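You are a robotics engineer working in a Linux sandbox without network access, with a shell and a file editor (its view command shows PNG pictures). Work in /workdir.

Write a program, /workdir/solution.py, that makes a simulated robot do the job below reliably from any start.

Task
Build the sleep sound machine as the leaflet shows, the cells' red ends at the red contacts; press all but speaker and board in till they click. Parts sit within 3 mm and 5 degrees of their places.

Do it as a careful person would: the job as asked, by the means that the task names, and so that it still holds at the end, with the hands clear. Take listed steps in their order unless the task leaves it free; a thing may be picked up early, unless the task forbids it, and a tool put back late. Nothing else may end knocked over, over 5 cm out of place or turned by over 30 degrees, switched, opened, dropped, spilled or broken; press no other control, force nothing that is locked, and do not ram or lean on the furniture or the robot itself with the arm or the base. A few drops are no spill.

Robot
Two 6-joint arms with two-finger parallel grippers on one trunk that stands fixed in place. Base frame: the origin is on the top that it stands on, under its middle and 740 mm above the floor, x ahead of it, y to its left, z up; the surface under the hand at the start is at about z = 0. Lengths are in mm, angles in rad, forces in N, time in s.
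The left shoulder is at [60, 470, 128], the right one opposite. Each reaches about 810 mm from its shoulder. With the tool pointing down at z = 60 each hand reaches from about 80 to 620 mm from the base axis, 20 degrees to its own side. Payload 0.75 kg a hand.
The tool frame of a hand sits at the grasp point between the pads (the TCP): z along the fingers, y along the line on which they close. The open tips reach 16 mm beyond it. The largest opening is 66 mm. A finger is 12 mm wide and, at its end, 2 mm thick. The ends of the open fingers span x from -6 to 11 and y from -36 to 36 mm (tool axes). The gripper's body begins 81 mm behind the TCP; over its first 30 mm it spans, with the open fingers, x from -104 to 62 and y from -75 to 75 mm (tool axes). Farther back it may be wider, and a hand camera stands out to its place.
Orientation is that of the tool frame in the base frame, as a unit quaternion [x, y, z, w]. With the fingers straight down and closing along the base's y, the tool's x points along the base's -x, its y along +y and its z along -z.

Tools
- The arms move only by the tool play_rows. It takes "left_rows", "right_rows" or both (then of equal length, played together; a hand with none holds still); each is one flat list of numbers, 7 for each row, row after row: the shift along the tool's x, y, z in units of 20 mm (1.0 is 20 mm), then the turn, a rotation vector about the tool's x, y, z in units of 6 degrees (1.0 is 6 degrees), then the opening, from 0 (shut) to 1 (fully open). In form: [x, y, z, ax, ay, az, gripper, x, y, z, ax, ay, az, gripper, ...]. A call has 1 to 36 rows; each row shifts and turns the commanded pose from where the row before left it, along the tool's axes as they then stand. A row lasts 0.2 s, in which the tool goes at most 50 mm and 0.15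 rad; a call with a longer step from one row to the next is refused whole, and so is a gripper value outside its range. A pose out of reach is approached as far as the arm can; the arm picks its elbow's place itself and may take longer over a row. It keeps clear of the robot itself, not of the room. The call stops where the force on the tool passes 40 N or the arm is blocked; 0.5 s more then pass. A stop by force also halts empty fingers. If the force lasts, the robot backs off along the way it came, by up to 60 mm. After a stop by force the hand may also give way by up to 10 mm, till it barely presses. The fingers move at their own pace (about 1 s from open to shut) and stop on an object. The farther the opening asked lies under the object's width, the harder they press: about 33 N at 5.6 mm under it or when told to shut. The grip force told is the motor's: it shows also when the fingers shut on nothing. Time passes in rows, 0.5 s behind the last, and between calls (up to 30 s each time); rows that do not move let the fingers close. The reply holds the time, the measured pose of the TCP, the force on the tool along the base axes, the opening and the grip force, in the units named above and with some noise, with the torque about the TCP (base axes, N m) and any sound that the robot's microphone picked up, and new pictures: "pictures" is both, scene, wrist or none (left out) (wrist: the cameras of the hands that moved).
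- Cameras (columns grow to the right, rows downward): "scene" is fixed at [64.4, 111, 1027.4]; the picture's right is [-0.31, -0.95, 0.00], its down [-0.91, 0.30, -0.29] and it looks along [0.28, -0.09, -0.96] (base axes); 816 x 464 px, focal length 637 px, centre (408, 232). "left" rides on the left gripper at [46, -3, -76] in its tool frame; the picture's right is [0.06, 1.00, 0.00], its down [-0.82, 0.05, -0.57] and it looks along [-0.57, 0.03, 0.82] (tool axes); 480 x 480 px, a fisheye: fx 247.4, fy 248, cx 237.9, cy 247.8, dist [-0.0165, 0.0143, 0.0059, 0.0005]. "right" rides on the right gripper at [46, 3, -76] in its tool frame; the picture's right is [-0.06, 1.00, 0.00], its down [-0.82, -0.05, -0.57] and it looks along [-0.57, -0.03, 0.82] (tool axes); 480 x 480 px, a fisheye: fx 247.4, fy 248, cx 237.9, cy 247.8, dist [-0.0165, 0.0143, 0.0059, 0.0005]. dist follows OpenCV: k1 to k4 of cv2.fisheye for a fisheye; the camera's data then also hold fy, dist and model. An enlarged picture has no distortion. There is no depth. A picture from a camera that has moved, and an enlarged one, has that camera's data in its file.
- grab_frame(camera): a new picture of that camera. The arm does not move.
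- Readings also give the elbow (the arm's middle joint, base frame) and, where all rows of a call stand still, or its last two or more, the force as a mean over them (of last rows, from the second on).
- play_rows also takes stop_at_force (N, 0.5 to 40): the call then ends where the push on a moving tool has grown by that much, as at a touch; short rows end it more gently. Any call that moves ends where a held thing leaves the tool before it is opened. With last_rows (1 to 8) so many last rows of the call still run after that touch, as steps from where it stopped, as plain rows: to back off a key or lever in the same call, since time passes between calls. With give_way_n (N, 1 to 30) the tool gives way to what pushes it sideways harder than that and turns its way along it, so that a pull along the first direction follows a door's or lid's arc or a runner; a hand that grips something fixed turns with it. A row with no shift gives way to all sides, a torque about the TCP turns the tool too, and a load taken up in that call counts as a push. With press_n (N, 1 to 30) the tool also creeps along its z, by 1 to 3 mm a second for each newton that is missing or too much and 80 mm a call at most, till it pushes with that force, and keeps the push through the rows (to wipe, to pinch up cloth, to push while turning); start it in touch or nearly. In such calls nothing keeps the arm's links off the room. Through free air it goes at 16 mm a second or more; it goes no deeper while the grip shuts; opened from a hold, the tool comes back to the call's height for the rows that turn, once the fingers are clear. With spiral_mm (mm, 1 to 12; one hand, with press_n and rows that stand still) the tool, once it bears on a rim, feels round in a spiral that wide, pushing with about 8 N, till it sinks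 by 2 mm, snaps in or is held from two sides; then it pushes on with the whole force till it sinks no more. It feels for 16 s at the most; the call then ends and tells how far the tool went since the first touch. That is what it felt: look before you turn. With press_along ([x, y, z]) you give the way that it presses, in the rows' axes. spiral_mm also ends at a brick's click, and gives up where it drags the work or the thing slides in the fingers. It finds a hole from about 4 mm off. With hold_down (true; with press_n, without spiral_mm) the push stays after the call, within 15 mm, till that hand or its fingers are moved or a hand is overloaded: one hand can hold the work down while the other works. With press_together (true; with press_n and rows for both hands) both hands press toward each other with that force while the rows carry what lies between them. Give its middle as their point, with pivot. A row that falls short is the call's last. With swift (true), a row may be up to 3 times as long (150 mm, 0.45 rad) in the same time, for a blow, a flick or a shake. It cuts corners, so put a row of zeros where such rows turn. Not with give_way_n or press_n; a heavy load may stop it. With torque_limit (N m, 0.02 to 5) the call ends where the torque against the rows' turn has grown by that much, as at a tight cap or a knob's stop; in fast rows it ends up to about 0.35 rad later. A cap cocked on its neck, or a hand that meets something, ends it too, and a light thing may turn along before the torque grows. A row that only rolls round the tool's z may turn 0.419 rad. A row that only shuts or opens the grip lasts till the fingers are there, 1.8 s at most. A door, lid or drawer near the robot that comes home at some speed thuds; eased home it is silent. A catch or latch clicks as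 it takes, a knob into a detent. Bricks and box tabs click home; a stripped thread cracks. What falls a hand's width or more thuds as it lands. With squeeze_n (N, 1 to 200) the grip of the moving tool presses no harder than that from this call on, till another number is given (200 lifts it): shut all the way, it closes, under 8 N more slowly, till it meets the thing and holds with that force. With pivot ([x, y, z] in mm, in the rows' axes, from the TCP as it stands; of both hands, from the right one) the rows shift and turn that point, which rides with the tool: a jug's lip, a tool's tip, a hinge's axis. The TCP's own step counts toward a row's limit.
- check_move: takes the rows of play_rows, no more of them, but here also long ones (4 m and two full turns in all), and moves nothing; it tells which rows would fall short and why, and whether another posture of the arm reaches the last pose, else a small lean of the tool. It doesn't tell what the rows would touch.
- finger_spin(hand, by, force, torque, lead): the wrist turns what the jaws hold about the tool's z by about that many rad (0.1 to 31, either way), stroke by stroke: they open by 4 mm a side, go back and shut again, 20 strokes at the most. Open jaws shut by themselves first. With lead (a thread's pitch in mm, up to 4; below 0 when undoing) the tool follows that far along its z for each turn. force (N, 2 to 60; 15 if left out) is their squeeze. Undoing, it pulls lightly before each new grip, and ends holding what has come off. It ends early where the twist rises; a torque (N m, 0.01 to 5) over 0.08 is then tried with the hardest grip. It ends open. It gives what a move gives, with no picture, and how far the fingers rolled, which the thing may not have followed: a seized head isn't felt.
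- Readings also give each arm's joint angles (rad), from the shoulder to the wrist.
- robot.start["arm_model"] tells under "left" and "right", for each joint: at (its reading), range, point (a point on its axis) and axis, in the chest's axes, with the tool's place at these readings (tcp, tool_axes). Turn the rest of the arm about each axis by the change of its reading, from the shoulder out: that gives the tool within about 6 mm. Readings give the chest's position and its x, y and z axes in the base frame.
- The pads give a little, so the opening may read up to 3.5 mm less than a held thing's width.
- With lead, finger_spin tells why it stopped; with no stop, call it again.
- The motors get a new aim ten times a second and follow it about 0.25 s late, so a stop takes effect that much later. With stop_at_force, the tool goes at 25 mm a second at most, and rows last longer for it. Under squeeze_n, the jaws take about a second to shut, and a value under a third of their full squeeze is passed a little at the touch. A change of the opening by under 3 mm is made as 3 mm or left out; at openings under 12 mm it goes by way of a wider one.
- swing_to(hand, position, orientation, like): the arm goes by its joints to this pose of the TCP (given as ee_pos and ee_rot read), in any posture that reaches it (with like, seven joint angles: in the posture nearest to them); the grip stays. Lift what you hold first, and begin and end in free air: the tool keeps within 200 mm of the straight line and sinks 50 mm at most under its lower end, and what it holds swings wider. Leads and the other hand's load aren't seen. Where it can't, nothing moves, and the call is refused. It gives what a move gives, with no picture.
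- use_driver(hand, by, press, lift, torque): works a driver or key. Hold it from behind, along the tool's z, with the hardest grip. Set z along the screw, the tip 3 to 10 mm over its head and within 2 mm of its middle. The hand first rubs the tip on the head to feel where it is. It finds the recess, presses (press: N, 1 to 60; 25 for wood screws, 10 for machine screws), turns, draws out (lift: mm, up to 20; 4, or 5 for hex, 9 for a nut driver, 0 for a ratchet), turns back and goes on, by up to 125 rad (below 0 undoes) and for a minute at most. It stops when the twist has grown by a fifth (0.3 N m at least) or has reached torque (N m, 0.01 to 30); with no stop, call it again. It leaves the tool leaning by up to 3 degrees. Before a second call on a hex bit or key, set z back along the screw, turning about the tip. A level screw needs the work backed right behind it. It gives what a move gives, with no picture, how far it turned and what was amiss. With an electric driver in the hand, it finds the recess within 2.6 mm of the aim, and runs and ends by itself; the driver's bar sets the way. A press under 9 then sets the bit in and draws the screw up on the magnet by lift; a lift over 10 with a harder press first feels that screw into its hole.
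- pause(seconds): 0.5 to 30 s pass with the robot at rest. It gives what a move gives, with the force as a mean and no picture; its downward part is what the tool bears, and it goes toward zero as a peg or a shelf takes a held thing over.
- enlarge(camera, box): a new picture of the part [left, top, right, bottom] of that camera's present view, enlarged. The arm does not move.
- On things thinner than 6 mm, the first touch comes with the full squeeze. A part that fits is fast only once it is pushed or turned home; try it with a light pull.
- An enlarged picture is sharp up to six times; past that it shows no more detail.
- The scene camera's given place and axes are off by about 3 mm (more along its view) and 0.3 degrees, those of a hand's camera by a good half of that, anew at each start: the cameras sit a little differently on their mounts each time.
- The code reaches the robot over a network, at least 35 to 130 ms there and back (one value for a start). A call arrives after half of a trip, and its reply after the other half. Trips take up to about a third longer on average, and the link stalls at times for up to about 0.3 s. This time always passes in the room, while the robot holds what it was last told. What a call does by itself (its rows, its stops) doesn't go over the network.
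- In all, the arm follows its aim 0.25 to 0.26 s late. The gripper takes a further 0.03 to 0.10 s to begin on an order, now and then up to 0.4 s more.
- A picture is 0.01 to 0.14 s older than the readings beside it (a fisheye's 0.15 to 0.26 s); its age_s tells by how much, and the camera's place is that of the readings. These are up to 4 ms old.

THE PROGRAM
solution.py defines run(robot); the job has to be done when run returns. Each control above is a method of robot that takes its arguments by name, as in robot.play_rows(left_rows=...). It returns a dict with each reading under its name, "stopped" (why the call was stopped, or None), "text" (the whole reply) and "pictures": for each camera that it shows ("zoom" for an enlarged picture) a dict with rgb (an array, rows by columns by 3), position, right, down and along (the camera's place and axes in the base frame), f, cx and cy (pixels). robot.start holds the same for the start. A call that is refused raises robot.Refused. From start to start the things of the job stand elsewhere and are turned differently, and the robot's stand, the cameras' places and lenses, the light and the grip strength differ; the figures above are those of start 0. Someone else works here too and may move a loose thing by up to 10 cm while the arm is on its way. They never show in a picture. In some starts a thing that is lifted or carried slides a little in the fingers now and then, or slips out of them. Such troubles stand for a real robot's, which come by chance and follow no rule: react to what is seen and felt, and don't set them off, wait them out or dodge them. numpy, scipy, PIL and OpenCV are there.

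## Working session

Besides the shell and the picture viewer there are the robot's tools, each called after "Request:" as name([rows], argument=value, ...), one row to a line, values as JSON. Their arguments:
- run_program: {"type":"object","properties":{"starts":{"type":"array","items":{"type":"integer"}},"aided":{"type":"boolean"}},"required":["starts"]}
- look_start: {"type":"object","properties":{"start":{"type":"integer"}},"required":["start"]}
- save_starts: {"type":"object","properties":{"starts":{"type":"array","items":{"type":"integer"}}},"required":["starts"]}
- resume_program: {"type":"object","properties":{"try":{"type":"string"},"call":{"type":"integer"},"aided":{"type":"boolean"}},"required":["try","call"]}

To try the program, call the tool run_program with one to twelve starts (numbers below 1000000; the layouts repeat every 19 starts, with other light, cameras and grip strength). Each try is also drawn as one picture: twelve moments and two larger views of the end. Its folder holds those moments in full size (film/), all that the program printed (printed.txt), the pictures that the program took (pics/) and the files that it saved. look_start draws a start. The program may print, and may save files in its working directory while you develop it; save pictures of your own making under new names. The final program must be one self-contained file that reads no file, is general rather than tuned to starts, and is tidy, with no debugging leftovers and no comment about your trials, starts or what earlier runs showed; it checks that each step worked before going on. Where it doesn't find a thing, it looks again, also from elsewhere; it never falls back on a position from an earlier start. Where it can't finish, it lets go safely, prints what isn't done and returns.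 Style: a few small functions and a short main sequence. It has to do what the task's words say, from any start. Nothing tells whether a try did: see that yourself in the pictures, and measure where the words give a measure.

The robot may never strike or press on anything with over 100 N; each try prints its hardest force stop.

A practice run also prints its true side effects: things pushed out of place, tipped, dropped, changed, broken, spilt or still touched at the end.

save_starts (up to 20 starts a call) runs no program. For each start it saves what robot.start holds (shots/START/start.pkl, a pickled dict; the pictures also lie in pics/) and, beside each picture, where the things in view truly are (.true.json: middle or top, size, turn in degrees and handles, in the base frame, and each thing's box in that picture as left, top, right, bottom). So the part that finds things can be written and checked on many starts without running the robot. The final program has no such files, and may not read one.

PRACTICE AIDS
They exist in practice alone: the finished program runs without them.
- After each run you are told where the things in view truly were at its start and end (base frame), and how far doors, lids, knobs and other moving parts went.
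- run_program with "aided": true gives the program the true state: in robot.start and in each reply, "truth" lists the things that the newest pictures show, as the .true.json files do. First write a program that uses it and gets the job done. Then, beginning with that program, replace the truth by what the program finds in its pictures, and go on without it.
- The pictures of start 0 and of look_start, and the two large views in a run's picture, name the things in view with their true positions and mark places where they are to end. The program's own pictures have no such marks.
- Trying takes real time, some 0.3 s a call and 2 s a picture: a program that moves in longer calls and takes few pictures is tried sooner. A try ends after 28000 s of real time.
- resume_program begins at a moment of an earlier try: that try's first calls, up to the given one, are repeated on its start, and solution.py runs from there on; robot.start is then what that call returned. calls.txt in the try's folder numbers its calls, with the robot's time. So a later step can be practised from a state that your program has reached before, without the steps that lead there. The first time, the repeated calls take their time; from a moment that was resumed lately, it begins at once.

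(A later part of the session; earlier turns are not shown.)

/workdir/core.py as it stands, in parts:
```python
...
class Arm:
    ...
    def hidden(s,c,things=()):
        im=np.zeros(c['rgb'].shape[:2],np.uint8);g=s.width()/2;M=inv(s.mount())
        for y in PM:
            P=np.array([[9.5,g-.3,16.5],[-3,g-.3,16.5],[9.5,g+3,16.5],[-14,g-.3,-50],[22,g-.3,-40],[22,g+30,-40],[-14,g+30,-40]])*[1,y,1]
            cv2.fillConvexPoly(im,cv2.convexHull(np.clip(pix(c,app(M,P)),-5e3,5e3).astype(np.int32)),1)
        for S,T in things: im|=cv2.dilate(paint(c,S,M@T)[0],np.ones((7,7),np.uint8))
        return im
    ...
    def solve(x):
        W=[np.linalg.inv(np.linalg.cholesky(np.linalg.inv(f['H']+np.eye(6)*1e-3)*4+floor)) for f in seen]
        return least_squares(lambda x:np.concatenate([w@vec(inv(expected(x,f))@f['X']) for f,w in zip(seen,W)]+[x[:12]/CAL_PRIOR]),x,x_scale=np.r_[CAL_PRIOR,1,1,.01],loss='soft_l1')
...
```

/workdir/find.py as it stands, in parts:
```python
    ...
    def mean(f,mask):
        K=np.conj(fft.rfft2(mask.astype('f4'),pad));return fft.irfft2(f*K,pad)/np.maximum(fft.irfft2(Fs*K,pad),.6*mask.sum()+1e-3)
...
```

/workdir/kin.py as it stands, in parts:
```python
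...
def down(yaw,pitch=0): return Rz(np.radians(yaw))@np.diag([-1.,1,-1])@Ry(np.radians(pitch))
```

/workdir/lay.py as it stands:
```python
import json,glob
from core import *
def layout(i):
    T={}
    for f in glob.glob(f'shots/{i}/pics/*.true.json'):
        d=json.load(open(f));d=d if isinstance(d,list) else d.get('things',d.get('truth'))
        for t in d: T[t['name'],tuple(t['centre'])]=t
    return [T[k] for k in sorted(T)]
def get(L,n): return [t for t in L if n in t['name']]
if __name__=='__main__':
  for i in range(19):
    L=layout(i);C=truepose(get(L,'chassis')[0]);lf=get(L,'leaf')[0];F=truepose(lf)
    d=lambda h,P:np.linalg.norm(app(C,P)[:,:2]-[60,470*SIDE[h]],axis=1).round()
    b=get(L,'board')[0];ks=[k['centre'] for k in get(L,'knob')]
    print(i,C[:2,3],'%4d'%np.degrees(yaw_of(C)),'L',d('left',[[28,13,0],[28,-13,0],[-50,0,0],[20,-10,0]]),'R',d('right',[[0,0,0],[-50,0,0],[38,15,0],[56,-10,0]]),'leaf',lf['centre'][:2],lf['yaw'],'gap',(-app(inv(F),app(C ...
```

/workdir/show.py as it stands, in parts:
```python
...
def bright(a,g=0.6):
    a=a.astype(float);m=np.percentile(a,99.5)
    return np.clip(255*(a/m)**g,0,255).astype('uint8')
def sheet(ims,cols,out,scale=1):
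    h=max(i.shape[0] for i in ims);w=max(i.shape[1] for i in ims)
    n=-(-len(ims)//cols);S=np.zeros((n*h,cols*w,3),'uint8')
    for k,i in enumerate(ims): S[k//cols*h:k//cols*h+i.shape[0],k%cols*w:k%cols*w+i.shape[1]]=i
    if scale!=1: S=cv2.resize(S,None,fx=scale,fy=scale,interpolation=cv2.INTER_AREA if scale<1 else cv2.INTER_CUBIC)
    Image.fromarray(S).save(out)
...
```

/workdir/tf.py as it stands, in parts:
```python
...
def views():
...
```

View /tmp/a.png

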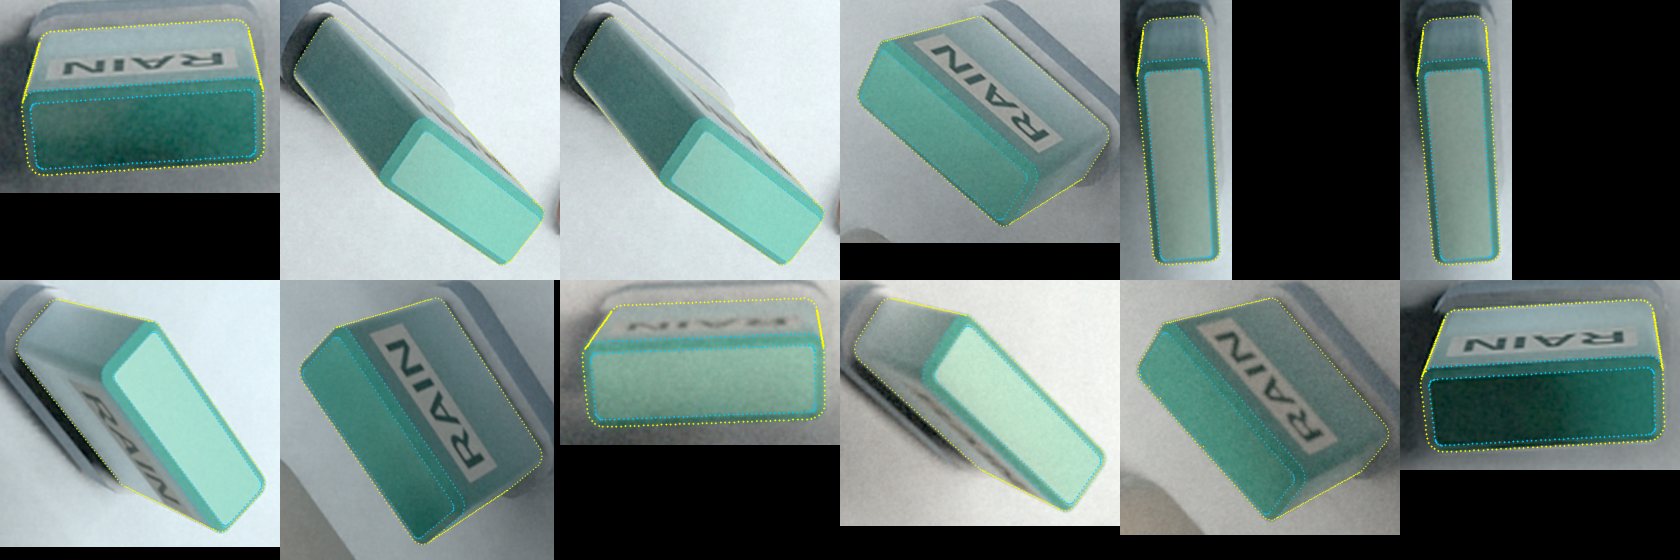

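```bash
cd /workdir; mkdir -p src; cat > src/a_geometry.py <<'E'
"""Builds the sleep sound machine with two arms, guided by their hand cameras.

Each arm first learns the errors of its joint readings from several views of the chassis. Every part
is then found by its colour, measured by the edges of its shape, picked, measured again in the
fingers, lowered into its seat and pressed till it clicks. Poses are 4 x 4 matrices, lengths in mm.
"""
from dataclasses import dataclass, field

import cv2
import numpy as np
from scipy import fft
from scipy.optimize import least_squares
from scipy.spatial.transform import Rotation

DEG = np.pi / 180
BOTH = (-1, 1)
SIDES = {'left': 1, 'right': -1}
note = lambda *a, **k: None  # dev


class Trouble(Exception):
    """A step did not work."""


# ---------------------------------------------------------------- poses

def frame(R=np.eye(3), p=(0, 0, 0)):
    T = np.eye(4)
    T[:3, :3], T[:3, 3] = R, p
    return T


def about(axis, angle):
    """The turn about x, y or z (0, 1, 2)."""
    R, i, j = np.eye(3), (axis + 1) % 3, (axis + 2) % 3
    R[i, i] = R[j, j] = np.cos(angle)
    R[j, i], R[i, j] = np.sin(angle), -np.sin(angle)
    return R


def at(x=0, y=0, z=0, yaw=0):
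    return frame(about(2, yaw), (x, y, z))


def inv(T):
    return frame(T[:3, :3].T, -T[:3, :3].T @ T[:3, 3])


def apply(T, points):
    return np.asarray(points, float) @ T[:3, :3].T + T[:3, 3]


def to_vector(T):
    return np.r_[T[:3, 3], Rotation.from_matrix(T[:3, :3]).as_rotvec()]


def to_pose(v):
    return frame(Rotation.from_rotvec(v[3:]).as_matrix(), v[:3])


def blend(A, B, t):
    return A @ to_pose(to_vector(inv(A) @ B) * t)


def yaw_of(T):
    return np.arctan2(T[1, 0], T[0, 0])


def levelled(T):
    return at(*T[:2, 3], yaw=yaw_of(T))


def apart(A, B):
    return np.linalg.norm(A[:2, 3] - B[:2, 3])


def over(v):
    return np.maximum(v, 0)


def spread(sigmas, F=np.eye(4)):
    """The covariance of a pose whose errors are `sigmas` along and about the axes of its frame F."""
    R, p = F[:3, :3], F[:3, 3]
    root = np.block([[R, np.cross(p, R.T).T], [0 * R, R]]) * sigmas
    return root @ root.T


# ---------------------------------------------------------------- the arms' build

ELBOW_OFFSET, LINK, HAND, TIP = 59.55, 300, 199.65, 16
STIFFNESS = np.array([400, 380, 200, 80, 80, 80]) * 1e3
ROW_UNIT = np.array([20] * 3 + [6 * DEG] * 3)
OPEN = 66


def shoulder(side):
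    return np.array([60, 470. * SIDES[side], 128])


def forward(side, q):
    """The tool's pose at these joint angles, and how its position moves with each joint."""
    s, R, p, axes, pivots = SIDES[side], np.eye(3), shoulder(side), [], []
    links = [(0, 0, 0), (ELBOW_OFFSET, 0, LINK), (0, 0, LINK), (0, 0, 0), (0, 0, 0), (0, 0, HAND)]
    for angle, axis, link in zip(q, (2, 1, 1, 2, 1, 2), links):
        sign = -s if axis == 2 else 1
        axes.append(sign * R[:, axis])
        pivots.append(p)
        R = R @ about(axis, sign * angle)
        p = p + R @ link
    return frame(R, p), np.cross(axes, p - pivots)


def wrist(side, T):
    return T[:3, 3] - HAND * T[:3, 2] - shoulder(side)


def joints(side, T):
    s, w, upper = SIDES[side], wrist(side, T), np.hypot(ELBOW_OFFSET, LINK)
    heading, out, far = np.arctan2(w[1], w[0]), np.hypot(w[0], w[1]), np.linalg.norm(w)
    lean = np.arctan2(out, w[2]) - np.arccos(np.clip((upper**2 + far**2 - LINK**2) / (2 * upper * far), -1, 1))
    fore = np.arctan2(out - upper * np.sin(lean), w[2] - upper * np.cos(lean))
    lift = lean - np.arctan2(ELBOW_OFFSET, LINK)
    M = (about(2, heading) @ about(1, fore)).T @ T[:3, :3]
    return np.array([-s * heading, lift, fore - lift, -s * np.arctan2(M[1, 2], M[0, 2]),
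                     np.arccos(np.clip(M[2, 2], -1, 1)), -s * np.arctan2(M[2, 1], -M[2, 0])])


def camera_mount(side):
    s = SIDES[side]
    R = Rotation.align_vectors([[.0603 * s, .9982, 0], [-.5736, .0346 * s, .8184]], [[1, 0, 0], [0, 0, 1]])[0]
    return frame(R.as_matrix(), [46.3, -2.75 * s, -75.6])


def hand_points(opening):
    """Points on the hand's outside in the tool frame: 24 on the fingers' ends, then the rest."""
    ends = [[x, y * (opening / 2 + thick * k), z] for y in BOTH for k in (0, 1)
            for z, thick, xs in ((TIP, 2, (-2.7, 9.3)), (4, 6.5, (-4.5, 12)), (-10, 12, (-6, 15))) for x in xs]
    roots = [[x, y * (opening / 2 + 25), -40] for x in (-14, 22) for y in BOTH]
    body = [[x, y, z] for x in (-104, -60, -20, 20, 62) for y in (-75, -38, 0, 38, 75) for z in (-81, -111)]
    return np.array(ends + roots + body)


def awkwardness(side, T, opening, obstacles=()):
    """How bad a tool pose is: far reach, elbow out, joints near their stops, the hand close to things."""
    q, reach, P = joints(side, T), np.linalg.norm(wrist(side, T)), apply(T, hand_points(opening))
    elbow = (25 - LINK * np.sin(q[1])) * abs(np.sin(q[0])) + 50 * abs(np.cos(q[0]))
    cost = .15 * over(reach - 560) + 10 * over(reach - 592) + .3 * over(elbow - 70) + 2 * over(elbow - 105)
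    cost += 1e3 * over([abs(q[3]) - 2.75, abs(q[5]) - 2.75, q[4] - 2.05, .35 - q[4], q[2] - 2.9]).sum()
    cost += .2 * over(P[:, 0].max() - 460) + 3 * over(110 - np.hypot(P[:, 0], P[:, 1]).min())
    cost += 5 * over(25 - P[24:, 2].min())
    return cost + sum(over(4 - clearance(shape, apply(inv(X), P)).min()) ** 2 for shape, X in obstacles)


E
cat > src/b_parts.py <<'E'
# ---------------------------------------------------------------- the parts

PLAIN, DARK, RED, GREEN, PURPLE, CREAM, BLUE, TEAL, ORANGE = range(9)
# How a surface of each colour differs from a plain one in log red, green and blue, where that is sure.
CONTRAST = np.array([[0, 0, 0], [-1, -1, -1], [1.2, -.6, -.6], [-.9, .9, 0], [.2, -.9, .7],
                     [0, 0, 0], [0, 0, 0], [-.9, .45, .45], [1.1, 0, -1.1]])
# Each colour's direction in (log red / green, log blue / green) from the table's grey, and its least strength.
HUES = {RED: (1, 0, .3), GREEN: (-.87, -.5, .07), PURPLE: (.5, .87, .25), CREAM: (.65, -.76, .035),
        BLUE: (-.74, .67, .24), TEAL: (-1, -.06, .2), ORANGE: (.73, -.68, .25)}
AROUND = np.array([[np.cos(a), np.sin(a)] for a in (np.arange(180) + .5) * 2 * DEG])


def block(x, y, half_x, half_y, bottom, top, colour, corner=0, bevel=0, rounded=False):
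    """An upright solid. A shape is an array of these; one without height is a mark or a hole."""
    return [x, y, half_x, half_y, corner, bottom, top, colour, bevel, rounded]


def disc(x, y, radius, bottom, top, colour, bevel=0):
    return block(x, y, radius, radius, bottom, top, colour, radius, bevel)


def outline(solid):
    return solid[:2] + np.sign(AROUND) * (solid[2:4] - solid[4]) + solid[4] * AROUND


def corners(shape, margin=0):
    return np.array([[*p, z] for s in shape for p in (outline(s) + margin * AROUND)[7::15] for z in s[5:7]])


def clearance(shape, points):
    middle = np.c_[shape[:, :2], shape[:, 5:7].mean(1)]
    d = np.abs(points[:, None] - middle) - np.c_[shape[:, 2:4] - shape[:, 4:5], shape[:, 6] - middle[:, 2]]
    return np.maximum(np.linalg.norm(over(d[..., :2]), axis=2) - shape[:, 4], d[..., 2])


def moved(shape, T):
    return shape + np.r_[T[:2, 3], 0, 0, 0, T[2, 3], T[2, 3], 0, 0, 0]


CHASSIS = np.array([
    block(0, 0, 80, 29, 0, 5.56, DARK, 9), block(0, 0, 76.6, 25.6, 5.56, 9.65, DARK, 5.8, 1.2, True),
    disc(-50, 0, 16, 9.65, 21, DARK), disc(-50, 0, 13.9, 21, 21, DARK),
    *[disc(x, 17 * s, 4, 9.65, 26, DARK) for x in (-12, 68) for s in BOTH],
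    *[disc(x, -17, 2, 26, 31.5, DARK) for x in (-12, 68)],
    *[block(x, y * s, 2.8, 1.34, 9.65, 16.7, DARK) for x in (9, 47) for y in (4, 22) for s in BOTH],
    *[block(x, 13 * s, 1.5, 5, 9.65, 22.3, colour) for x, colour in ((.55, DARK), (55.9, RED)) for s in BOTH],
    *[block(38.9, 13 * s, *half, 9.65, 9.65, RED) for half in ((3.95, .96), (.96, 3.95)) for s in BOTH]])
CELL = np.array([disc(0, 0, 6.9, -25, 12.15, PURPLE), disc(0, 0, 6.9, 12.15, 23.95, RED)])
SPEAKER = np.array([disc(0, 0, 22.5, 20.7, 29.7, PLAIN), disc(0, 0, 20.35, 29.7, 29.7, DARK)])
SHAFTS = np.array([disc(-35, 0, 2, 7, 22.6, PLAIN), *[disc(x, -10, 3, 7, 26.4, PLAIN) for x in (-8, 28)]])
BOARD = np.array([
    block(0, 0, 46, 23, 0, 0, GREEN), *[disc(40 * s, -17, 2.4, 0, 0, PLAIN) for s in BOTH], *SHAFTS,
    block(-35, 0, 3.9, 3.9, 0, 7, DARK), *[block(x, -10, 5.9, 5.9, 0, 7, PLAIN) for x in (-8, 28)],
    block(10, 15, 13.4, 4.95, 0, 8, DARK, 3.7), block(-20, 12, 6, 4, 0, 1.5, DARK), disc(32, 8, 3, 0, 8.3, DARK)])
COVER = np.array([
    block(0, 0, 79.9, 28.9, 0, 37.4, CREAM, 9, 1.84, True), block(38, 15, 14, 5.5, 37.4, 37.4, DARK),
    disc(-50, 0, 22.55, 37.4, 40.8, CREAM), disc(-50, 0, 19.15, 40.8, 40.8, PLAIN),
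    disc(-7, 0, 3.5, 37.4, 37.4, DARK), *[disc(x, -10, 4.6, 37.4, 37.4, DARK) for x in (20, 56)]])
GRILLE = np.array([disc(0, 0, 23.5, 5.7, 15, BLUE, 2.3)])
CARTRIDGE = np.array([block(0, 0, 13, 4.5, 8.4, 37, TEAL, 1.8, 1)])
BUTTON = np.array([disc(0, 0, 7, 0, 13, ORANGE, 1)])
KNOB = np.array([disc(0, 0, 10.87, 0, 15.85, DARK, .92)])


@dataclass(eq=False)
class Part:
    name: str
    shape: np.ndarray
    colours: list            # what it is found by
    least_match: float       # below this a sighting is not trusted
    side: str = None         # the hand that fits it
    seat: np.ndarray = None  # its place on the chassis
    grips: list = ()         # each: point, how far the tips pass it, direction of closing, width
    hovers: list = ()        # heights over the seat at which it is lined up
    proud: float = 0         # higher than this over the seat it stands on a rim
    period: int = 360        # degrees after which it looks the same; 0 if it is round
    clicks: bool = True
    rests_at: float = 0      # its origin over the surface that it lies on
    tilt: float = .004       # how far from level it may lie
    axes: np.ndarray = field(default_factory=frame)  # of its shape
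    done: bool = False


def parts_in_order():
    lying = frame(about(1, np.pi / 2))
    return [
        *[Part('cell', CELL, [PURPLE, RED], 1.15, 'left', at(28, y, 16.7), [((0, 0, 0), 3.5, 0, 14)], [17], 8,
               rests_at=7, axes=lying) for y in (13, -13)],
        Part('speaker', SPEAKER, [DARK], 1.6, 'left', at(-50, 0, 9.65), [((0, 0, 26), 5, 0, 45)], [16], 4,
             period=0, clicks=False),
        Part('board', BOARD, [GREEN], 1, 'left', at(28, 0, 27.6), [((-8, -10, 4.5), 2.5, a, 11.8) for a in (0, 90)],
             [12], 3, clicks=False, rests_at=10, tilt=.13),
        Part('cover', COVER, [CREAM], 1, 'right', at(0, 0, 5.56), [((0, 0, 26), 10, 0, 58)], [40, 18], 8),
        Part('grille', GRILLE, [BLUE], .95, 'right', at(-50, 0, 40.7), [((0, 0, 10.5), 3, 0, 47)], [11], 4.5, period=0),
        Part('cartridge', CARTRIDGE, [TEAL], .8, 'right', at(38, 15, 28), [((0, 0, 30), 6, 0, 9), ((0, 0, 30), 6, 90, 26)],
             [20], 5, period=180, rests_at=.5),
        Part('button', BUTTON, [ORANGE], 1, 'right', at(-7, 0, 44), [((0, 0, 9), 4.5, 0, 14)], [11], 4.5, period=0),
        *[Part('knob', KNOB, [DARK], 1.2, 'right', at(x, -10, 44), [((0, 0, 11), 5, 0, 22)], [15], 7, period=0)
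          for x in (20, 56)]]


def machine(parts):
    """The chassis with what has been fitted so far, as one part."""
    done = [p for p in parts if p.done and p.shape is not CELL]
    shape, colour = CHASSIS, DARK
    if any(p.shape is COVER for p in done):
        shafts = moved(SHAFTS, done[1].seat)
        shafts[:, 5] = done[2].seat[2, 3] + COVER[0, 6]
        shape, colour, done = np.vstack([CHASSIS[:1], shafts]), CREAM, done[2:]
    shape = np.vstack([shape] + [moved(p.shape, p.seat) for p in done])
    return Part('chassis', shape, [colour], .9 if done else 1.2, grips=[((0, 0, 6), 3, 0, 58)])


E
cat > src/c_vision.py <<'E'
# ---------------------------------------------------------------- pictures

class Picture:
    """A pinhole picture with the camera's pose; `hidden` marks what the hand or its load covers."""

    def __init__(self, rgb, focal, centre, pose):
        self.rgb, self.focal, self.centre, self.pose = rgb, focal, np.array(centre) - .5, pose
        self.hidden = np.zeros(rgb.shape[:2], np.uint8)
        smooth = cv2.blur(rgb, (1, 7))
        self.grain = max(.5, np.median(np.linalg.norm(smooth[:, 2:] - smooth[:, :-2], axis=2)))

    def pixels(self, T, points):
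        P = apply(inv(self.pose) @ T, points)
        return self.centre + self.focal * P[..., :2] / np.maximum(P[..., 2:], 1)

    def shows(self, pixels):
        inside = ((pixels > 4) & (pixels < np.array(self.rgb.shape[1::-1]) - 5)).all(-1)
        return inside & (sample(self.hidden, pixels)[..., 0] == 0)

    def fill(self, image, T, points, value):
        hull = cv2.convexHull((np.clip(self.pixels(T, points), -5e3, 5e3) * 16).round().astype(np.int32))
        cv2.fillConvexPoly(image, hull, value, shift=4)

    def paint(self, shape, T):
        """Draws a shape from back to front. Gives the layer in each pixel, and the solids in the layers' order."""
        eye, layers = (inv(T) @ self.pose)[:3, 3], np.zeros_like(self.hidden)
        order = np.lexsort((-np.linalg.norm(shape[:, :2] - eye[:2], axis=1), shape[:, 6] > shape[:, 5],
                            np.round(shape[:, 5] * np.sign(eye[2] - shape[:, 5].mean()))))
        for layer, s in enumerate(shape[order], 1):
            rings = [np.c_[(outline(s) - inset * AROUND)[::4], np.full(45, z)]
                     for z, inset in ((s[5], 0), (s[6] - s[8], 0), (s[6], s[8]))]
            self.fill(layers, T, np.vstack(rings), layer)
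        return layers, order

    def hide(self, shape, T):
        self.hidden |= cv2.dilate(self.paint(shape, T)[0], np.ones((7, 7), np.uint8))

    def from_above(self, centre, half, scale):
        """The square around `centre` as the camera would see it if it looked straight down."""
        steps, eye = (np.arange(int(2 * half * scale)) + .5) / scale - half, self.pose[:3, 3]
        x, y = np.meshgrid(steps, -steps)
        pixels = self.pixels(at(*centre), np.dstack([x, y, 0 * x]))
        smooth = cv2.GaussianBlur(self.rgb, (0, 0), .45 * self.focal / np.linalg.norm(eye - centre) / scale)
        top = Picture(sample(smooth, pixels), scale * (eye - centre)[2], scale * (half + (eye - centre)[:2] * [1, -1]),
                      frame(about(0, np.pi), eye))
        top.hidden[~self.shows(pixels)] = 1
        return top


def sample(image, pixels):
    where = pixels.reshape(len(pixels), -1, 2).astype(np.float32)
    values = cv2.remap(image, where, None, cv2.INTER_LINEAR, borderMode=cv2.BORDER_REPLICATE)
    return values.reshape(pixels.shape[:-1] + (-1,))


def fisheye_pixels(lens, P):
    off = np.hypot(P[..., :1], P[..., 1:2]) + 1e-9
    angle = np.arctan2(off, P[..., 2:])
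    bent = angle * np.polyval([*lens['dist'][::-1], 1], angle**2)
    return np.array([lens['cx'], lens['cy']]) - .5 + bent * P[..., :2] / off * [lens['f'], lens['fy']]


# ---------------------------------------------------------------- measuring by edges

def rim_samples(solid, step):
    """Evenly spaced points on a solid's outline, each with its outward normal."""
    half, radius, rows = solid[2:4] - solid[4], solid[4], []
    on_arc = max(int(np.ceil(radius * np.pi / 2 / step)), 3 * (half.max() < .01))
    for k, corner in enumerate(half * [(1, 1), (-1, 1), (-1, -1), (1, -1)]):
        angles = ((np.arange(on_arc) + .5) / max(on_arc, 1) + k) * np.pi / 2
        rows += [[*corner, np.cos(a), np.sin(a)] for a in angles]
        length, (nx, ny) = 2 * half[k % 2], [(0, 1), (-1, 0), (0, -1), (1, 0)][k]
        count = round(length / step)
        rows += [[*corner + np.array([-ny, nx]) * length * (i + .5) / count, nx, ny] for i in range(count)]
    rows = np.array(rows).reshape(-1, 4)
    return solid[:2] + rows[:, :2] + radius * rows[:, 2:], rows[:, 2:]


def solid_edges(solid, eye, step):
    """Points on the edges of a solid that face the eye, each followed by the edge's direction."""
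    bottom, top, _, bevel, rounded = solid[5:]
    P, normal = rim_samples(solid, step)
    side = ((eye[:2] - P) * normal).sum(1)
    wall, lid, slope = side > 0, eye[2] > top, side + bevel + eye[2] - top > 0
    shows = np.not_equal if rounded else np.logical_or
    rims = [(top, bevel, shows(slope if bevel else wall, lid))]
    rims += [(bottom, 0, wall | (eye[2] < bottom))] * int(top > bottom)
    rims += [(top - bevel, 0, shows(wall, slope))] * int(bevel > 0)
    rows = [np.c_[P - inset * normal, 0 * side + z, -normal[:, 1], normal[:, 0], 0 * side][seen]
            for z, inset, seen in rims]
    ring, count = outline(solid), int((top - bevel - bottom) / step)
    facing = ((ring - eye[:2]) * AROUND).sum(1)
    for p in ring[facing * np.roll(facing, 1) < 0]:
        rows += [[*p, bottom + (top - bevel - bottom) * (i + .5) / count, 0, 0, 1] for i in range(count)]
    return np.vstack(rows)


def visible_edges(picture, shape, T, step):
    """The edge points that the picture should show: on the shape, as pixels, their normals and contrast."""
    edges = [solid_edges(s, (inv(T) @ picture.pose)[:3, 3], step) for s in shape]
    owner, edges = np.repeat(np.arange(len(shape)), [len(e) for e in edges]), np.vstack(edges)
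    pixels = picture.pixels(T, edges[:, :3])
    normals = (picture.pixels(T, edges[:, :3] + .1 * edges[:, 3:]) - pixels)[:, ::-1] * [1, -1]
    normals /= np.linalg.norm(normals, axis=1, keepdims=True) + 1e-9
    layers, order = picture.paint(shape, T)
    beside = [np.clip(pixels + d * normals, 0, len(layers) - 1).round().astype(int) for d in (1.6, -1.6)]
    outer, inner = [layers[p[:, 1], p[:, 0]] for p in beside]
    keep = picture.shows(pixels) & (np.maximum(outer, inner) <= np.argsort(order)[owner] + 1)
    contrast = CONTRAST[np.r_[PLAIN, shape[order, 7]].astype(int)]
    return edges[keep, :3], pixels[keep], normals[keep], (contrast[outer] - contrast[inner])[keep]


def steps_across(picture, pixels, normals, contrast, reach):
    """The six clearest steps in colour along each normal: how far off they lie, and how much they count."""
    offsets, along = np.arange(-reach - 1.5, reach + 1.6, .5), normals[:, ::-1] * [-1, 1]
    grid = (pixels[:, None, None] + offsets[:, None, None] * normals[:, None, None]
            + np.arange(-3, 3.1, 1.5)[:, None] * along[:, None, None])
    profile = sample(picture.rgb, grid).mean(2)
    jump = np.linalg.norm(profile[:, 4:] - profile[:, :-4], axis=2)
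    before, here, after = jump[:, :-2], jump[:, 1:-1], jump[:, 2:]
    change, sure = np.log((profile[:, 5:-1] + 8) / (profile[:, 1:-5] + 8)), np.linalg.norm(contrast, axis=1)[:, None]
    agrees = (change * contrast[:, None]).sum(2) / (np.linalg.norm(change, axis=2) * sure + 1e-9)
    size = here * np.where(sure > 0, np.clip(2.5 * agrees, 0, 1), 1) / picture.grain
    weight = ((here >= after) & (here > before)) * size**2 / (size**2 + 16) * (1 + np.minimum(size / 60, .5))
    where = offsets[3:-3] + .25 * np.clip((before - after) / np.minimum(before - 2 * here + after, -1e-9), -1, 1)
    best = np.argsort(-weight, axis=1)[:, :6]
    return np.take_along_axis(where, best, 1), np.take_along_axis(weight, best, 1)


def best_change(J, where, weight, prior, so_far, guesses, widths):
    """Improves many guessed changes of pose at once, and keeps the one that puts most edges on steps."""
    cell, rows = max(np.abs(where).max() + 3, 6) / 60, np.arange(len(J))
    JJ = (J[:, :, None] * J[:, None]).reshape(len(J), -1)
    for width in widths:
        pull = weight[:, None] * np.exp(-.5 * ((np.arange(-60, 61)[:, None] * cell - where[:, None]) / width) ** 2)
        strength, nearest = pull.max(2) / (2 * width**2), np.take_along_axis(where, pull.argmax(2), 1)
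        for _ in range(3):
            k = np.clip(np.round(guesses @ J.T / cell).astype(int) + 60, 0, 120)
            W = strength[rows, k]
            goal = (W * nearest[rows, k]) @ J - prior @ so_far
            guesses = np.linalg.solve((W @ JJ).reshape(-1, 6, 6) + prior, goal[..., None])[..., 0]
        hits = (weight * np.exp(-.5 * (((guesses @ J.T)[..., None] - where) / width) ** 2)).max(2)
        ranks = np.argsort((((guesses + so_far) @ prior) * (guesses + so_far)).sum(1) - hits.sum(1))
        guesses = guesses[ranks[:max(1, len(ranks) // 2)]]
    return guesses[0], hits[ranks[0]].mean(), (W[ranks[0]] @ JJ).reshape(6, 6)


def fit(picture, shape, start, doubt):
    """Lays a shape's edges on the picture's, near `start`. Gives the pose, the match and its precision."""
    T, step = start, max(.5, np.ptp(corners(shape), axis=0).max() / 90)
    guesses = np.random.default_rng(0).multivariate_normal(np.zeros(6), doubt, 160) * (np.arange(160) > 0)[:, None]
    for widths in (None, (1.5, .8), (.8, .6)):
        points, pixels, normals, contrast = visible_edges(picture, shape, T, step)
        if len(points) < 25:
            return start, 0, np.zeros((6, 6))
        J = np.transpose([((picture.pixels(T @ to_pose(e), points) - pixels) * normals).sum(1) / 1e-4
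                          for e in np.eye(6) * 1e-4])
        reach = 4 if widths else int(np.clip(2.5 * np.percentile((guesses @ J.T).std(0), 80), 5, 30))
        change, match, precision = best_change(
            J, *steps_across(picture, pixels, normals, contrast, reach), np.linalg.inv(doubt),
            to_vector(inv(start) @ T), guesses, widths or (reach / 5 + 1, reach / 12 + 1, 1.2, .8))
        T, guesses = T @ to_pose(change), np.zeros((1, 6))
    return T, match, precision


def measure(picture, part, pose, sigmas, about_frame=np.eye(4), along_sight=0):
    """A part's pose and how well it matches, given a guess and how far that may be off."""
    start = pose @ part.axes
    sight = (inv(start) @ picture.pose)[:3, 3]
    sight = np.r_[sight / np.linalg.norm(sight) * along_sight, 0, 0, 0]
    T, match, _ = fit(picture, part.shape, start, spread(sigmas, inv(part.axes) @ about_frame) + np.outer(sight, sight))
    note('fit', picture, part.name, part.shape, start, T, match)  # dev
    return T @ inv(part.axes), match


# ---------------------------------------------------------------- finding by colour

def chroma(rgb):
    return np.log((rgb[..., ::2] + 4) / (rgb[..., 1:2] + 4))


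def chroma_around(picture, part, pose):
    low, high = [f(apply(part.axes, corners(part.shape)), 0) for f in (np.min, np.max)]
    ring = outline(np.array(block(0, 0, *(high - low)[:2] / 2 + 6, 0, 0, PLAIN, 6)))
    pixels = picture.pixels(pose, np.c_[ring, np.full(len(ring), -part.rests_at)])
    shown = picture.shows(pixels)
    return np.median(chroma(sample(picture.rgb, pixels))[shown if shown.any() else ~shown], 0)


def likeness(rgb, grey, colour, size):
    """How much each pixel looks like a colour; dark is what is darker than its surroundings."""
    if colour == DARK:
        light = np.log(rgb.mean(2) + 4)
        return np.minimum((cv2.morphologyEx(light, cv2.MORPH_CLOSE, np.ones((int(size) | 1,) * 2)) - light) / .7, 2)
    (a, b, least), hue = HUES[colour], chroma(rgb) - grey
    along, across = hue @ [a, b], np.abs(hue @ [-b, a])
    return np.clip(1.5 * np.minimum(along / least, 2 - across / (.3 * np.abs(along) + .03)) - 1, 0, 1)


def colour_matches(picture, grey, part, centre, half, yaws, allowed):
    """Up to three level poses within `half` of `centre` at which the part's coloured outline fits."""
    extent = apply(part.axes, corners(part.shape))
    width, length = np.sort(np.ptp(extent, axis=0)[:2])
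    scale, band = min(1.2, 24 / width), cv2.getStructuringElement(cv2.MORPH_ELLIPSE, (9, 9))
    top = picture.from_above(centre + [0, 0, (extent[:, 2].min() + extent[:, 2].max()) / 2], half + length / 2, scale)
    size, shown = (fft.next_fast_len(len(top.rgb) + int(length * scale)),) * 2, 1. - top.hidden
    maps = [fft.rfft2(likeness(top.rgb, grey, colour, 2 * width * scale) * shown, size) for colour in part.colours]
    shown, steps = fft.rfft2(shown, size), fft.fftfreq(size[0], scale / size[0])
    shifts = np.dstack(np.meshgrid(steps, -steps, 0.))

    def mean_under(mask, spectrum):
        kernel = np.conj(fft.rfft2(mask.astype(np.float32), size))
        return fft.irfft2(spectrum * kernel, size) / np.maximum(fft.irfft2(shown * kernel, size), .6 * mask.sum() + 1)

    def scores(T, within):
        layers, order = top.paint(part.shape, T @ part.axes)
        masks = [(np.r_[PLAIN, part.shape[order, 7]][layers] == colour).astype(np.uint8) for colour in part.colours]
        contrast = [mean_under(m - cv2.erode(m, band), f) - mean_under(cv2.dilate(m, band) - m, f)
                    for m, f in zip(masks, maps)]
        return np.mean(contrast, 0) * (np.abs(shifts).max(2) <= within)

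    found, rough = [], np.max([scores(at(*centre, yaw), half) for yaw in yaws], 0)
    while len(found) < 3 and rough.max() > .25:
        shift = shifts[np.unravel_index(rough.argmax(), size)]
        rough[np.linalg.norm(shifts - shift, axis=2) < .7 * length] = 0
        if allowed(centre + shift):
            fine = np.array([scores(at(*centre + shift, yaw), 12) for yaw in yaws])
            k, row, column = np.unravel_index(fine.argmax(), fine.shape)
            found.append((fine.max(), at(*centre + shift + shifts[row, column], yaws[k])))
    return found


def locate(picture, grey, part, centre, half, allowed=lambda p: True, tilt=0):
    """The places near `centre` where the picture shows such a part lying, best first."""
    tilt, on_tray, found = max(tilt, part.tilt), 4 * (part.side is not None), []
    yaws = np.arange(0, part.period or 1, 10) * DEG
    centre = np.r_[centre[:2], on_tray + part.rests_at]
    for colour_match, pose in colour_matches(picture, grey, part, centre, half, yaws, allowed):
        if on_tray and (chroma_around(picture, part, pose) - grey) @ HUES[BLUE][:2] < .07:
            sight = pose[:3, 3] - picture.pose[:3, 3]
            pose = at(*sight * on_tray / -sight[2]) @ pose
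        sigmas, depth, tries = np.array([2, 2, .3, tilt, tilt, .07 if part.period else 1e-3]), 100 * tilt, []
        for flip in (0, np.pi)[:1 + (part.period == 360 and len(part.colours) == 1)]:
            first, _ = measure(picture, part, pose @ at(yaw=flip), sigmas, along_sight=depth)
            tries.append(measure(picture, part, first, sigmas / 3, along_sight=depth / 3))
        pose, edge_match = max(tries, key=lambda t: t[1])
        note('match', part.name, colour_match, edge_match, pose)  # dev
        if colour_match + edge_match > part.least_match:
            found.append((colour_match + edge_match, pose))
    return [pose for _, pose in sorted(found, key=lambda f: -f[0])]


E
cat src/a_geometry.py src/b_parts.py src/c_vision.py > sol.py; cat > tl2.py <<'E'
import sys,time,numpy as np,cv2,sol
from tf import views
from sol import *
np.set_printoptions(suppress=True,precision=2,linewidth=200)
P={p.name:p for p in parts_in_order()};P['chassis']=machine([]);R={n:[] for n in P};M=[]
sol.note=lambda k,*a:M.append(a) if k=='match' else None
t0=time.time()
for v in views():
    c=v['c'];pic=Picture(cv2.GaussianBlur(c['rgb'].astype('f4'),(0,0),.6),c['f'],(c['cx'],c['cy']),v['C']);pic.hidden=v['occ']
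    for n in sys.argv[1:]:
        p=P[n]
        if (n=='chassis')!=(v['tag']=='chassis') or (n!='chassis' and p.side!=v['h']) or v['tag'] not in('chassis','survey',n): continue
        half=150 if v['tag']!=n or n=='chassis' else 50;M.clear()
        out=locate(pic,v['white'],p,np.array(v['p']),half,lambda p:p[0]<470,.07*(n=='chassis'));used=set()
        for T in v['true'][n]:
            d=[apart(T,W) for W in out];hit=d and min(d)<(35 if n=='chassis' else 12);per=p.period or 1e-9
            if hit: W=out[np.argmin(d)];used.add(np.argmin(d));m=[m for m in M if m[3] is W][0];R[n].append([m[1]+m[2],W[2,3]-T[2,3],abs(((yaw_of(W)-yaw_of(T))/DEG+per/2)%per-per/2)])
            elif pic.shows(pic.pixels(T@p.axes,corners(p.shape))).mean()>.8 and np.abs(T[:2,3]-v['p'][:2]).max()<half-5: print('MISS',n,v['st'],v['j'],v['tag'],[(round(float(m[1]),2),round(float(m[2]),2),round(apart(m[3],T))) for m in M])
        for i,W in enumerate(out):
            if i not in used: print('FALSE',n,v['st'],v['j'],i,[(round(float(m[1]),2),round(float(m[2]),2)) for m in M if m[3] is W],W[:2,3])
for n in sys.argv[1:]: r=np.array(R[n]);print(n,len(r),'sum',np.percentile(r[:,0],[0,10,50]),'dz',np.percentile(r[:,1],[0,50,100]),'yaw',np.percentile(r[:,2],[50,100]))
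print(time.time()-t0)
E
export OMP_NUM_THREADS=1; (python3 tl2.py chassis cell speaker board > /tmp/o1 2>&1 &  python3 tl2.py cartridge cover grille button knob > /tmp/o2 2>&1; wait); cat /tmp/o1 /tmp/o2
```

```text
MISS cell 28 13 cell [(0.79, 0.59, 40), (0.78, 0.32, 6), (0.4, 0.36, 56)]
chassis 16 sum [1.45 1.47 1.68] dz [-3.83  0.92  7.03] yaw [1.59 6.53]
cell 31 sum [1.38 1.53 1.72] dz [-1.04 -0.28  0.92] yaw [0.14 1.39]
speaker 16 sum [2.19 2.2  2.37] dz [-1.18 -0.75  0.04] yaw [0. 0.]
board 16 sum [1.21 1.3  1.44] dz [-3.19 -0.47  4.84] yaw [0.23 1.44]
223.46104788780212
FALSE cover 24 1 1 [(0.51, 0.7)] [ 455.31 -130.05]
MISS cartridge 24 2 survey []
FALSE cartridge 24 5 1 [(0.57, 0.77)] [ 256.52 -241.53]
FALSE knob 25 10 1 [(0.4, 0.83)] [ 242.91 -355.51]
FALSE knob 29 10 1 [(0.97, 0.85)] [ 246.97 -341.35]
FALSE cartridge 30 5 1 [(0.59, 0.63)] [ 301.57 -284.11]
FALSE cartridge 32 5 1 [(0.58, 0.57)] [ 269.99 -257.46]
FALSE cover 36 1 1 [(0.52, 0.68)] [ 451.76 -203.13]
cartridge 19 sum [0.89 1.25 1.42] dz [-1.24 -0.41  0.96] yaw [ 0.65 88.28]
cover 16 sum [1.53 1.63 1.69] dz [-2.26 -0.9   0.68] yaw [0.62 1.33]
grille 23 sum [1.18 1.22 1.44] dz [-1.05 -0.19  0.84] yaw [0. 0.]
button 20 sum [1.26 1.37 1.62] dz [-1.2  -0.37  0.1 ] yaw [0. 0.]
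knob 46 sum [1.56 1.64 1.94] dz [-2.22 -0.33  0.49] yaw [0. 0.]
93.502934217453
```

```bash
cd /workdir; cat > /tmp/c.py <<'E'
import sys;sys.path.insert(0,'/workdir')
from tf import views
from show import *
import sol
from sol import *
F=[];sol.note=lambda k,*a:F.append(a) if k=='fit' else None
v=[v for v in views() if v['st']==28 and v['j']==13][0];c=v['c'];pic=Picture(cv2.GaussianBlur(c['rgb'].astype('f4'),(0,0),.6),c['f'],(c['cx'],c['cy']),v['C']);pic.hidden=v['occ']
locate(pic,v['white'],parts_in_order()[0],np.array(v['p']),50);im=bright(c['rgb']).copy();raw=im.copy()
for f in F[1:4:2]:
    print(f[4][:3,3],f[5],pic.grain)
    for u in visible_edges(pic,f[2],f[4],.5)[1]: cv2.circle(im,tuple(u.round().astype(int)),0,(255,255,0))
sheet([raw,im],2,'/tmp/a.png',1.3)
E
python3 /tmp/c.py
```

```text
[281.38 232.94  10.58] 0.5891537168850047 2.3284893
[237.43 240.66  10.39] 0.32464458460906426 2.3284893
```

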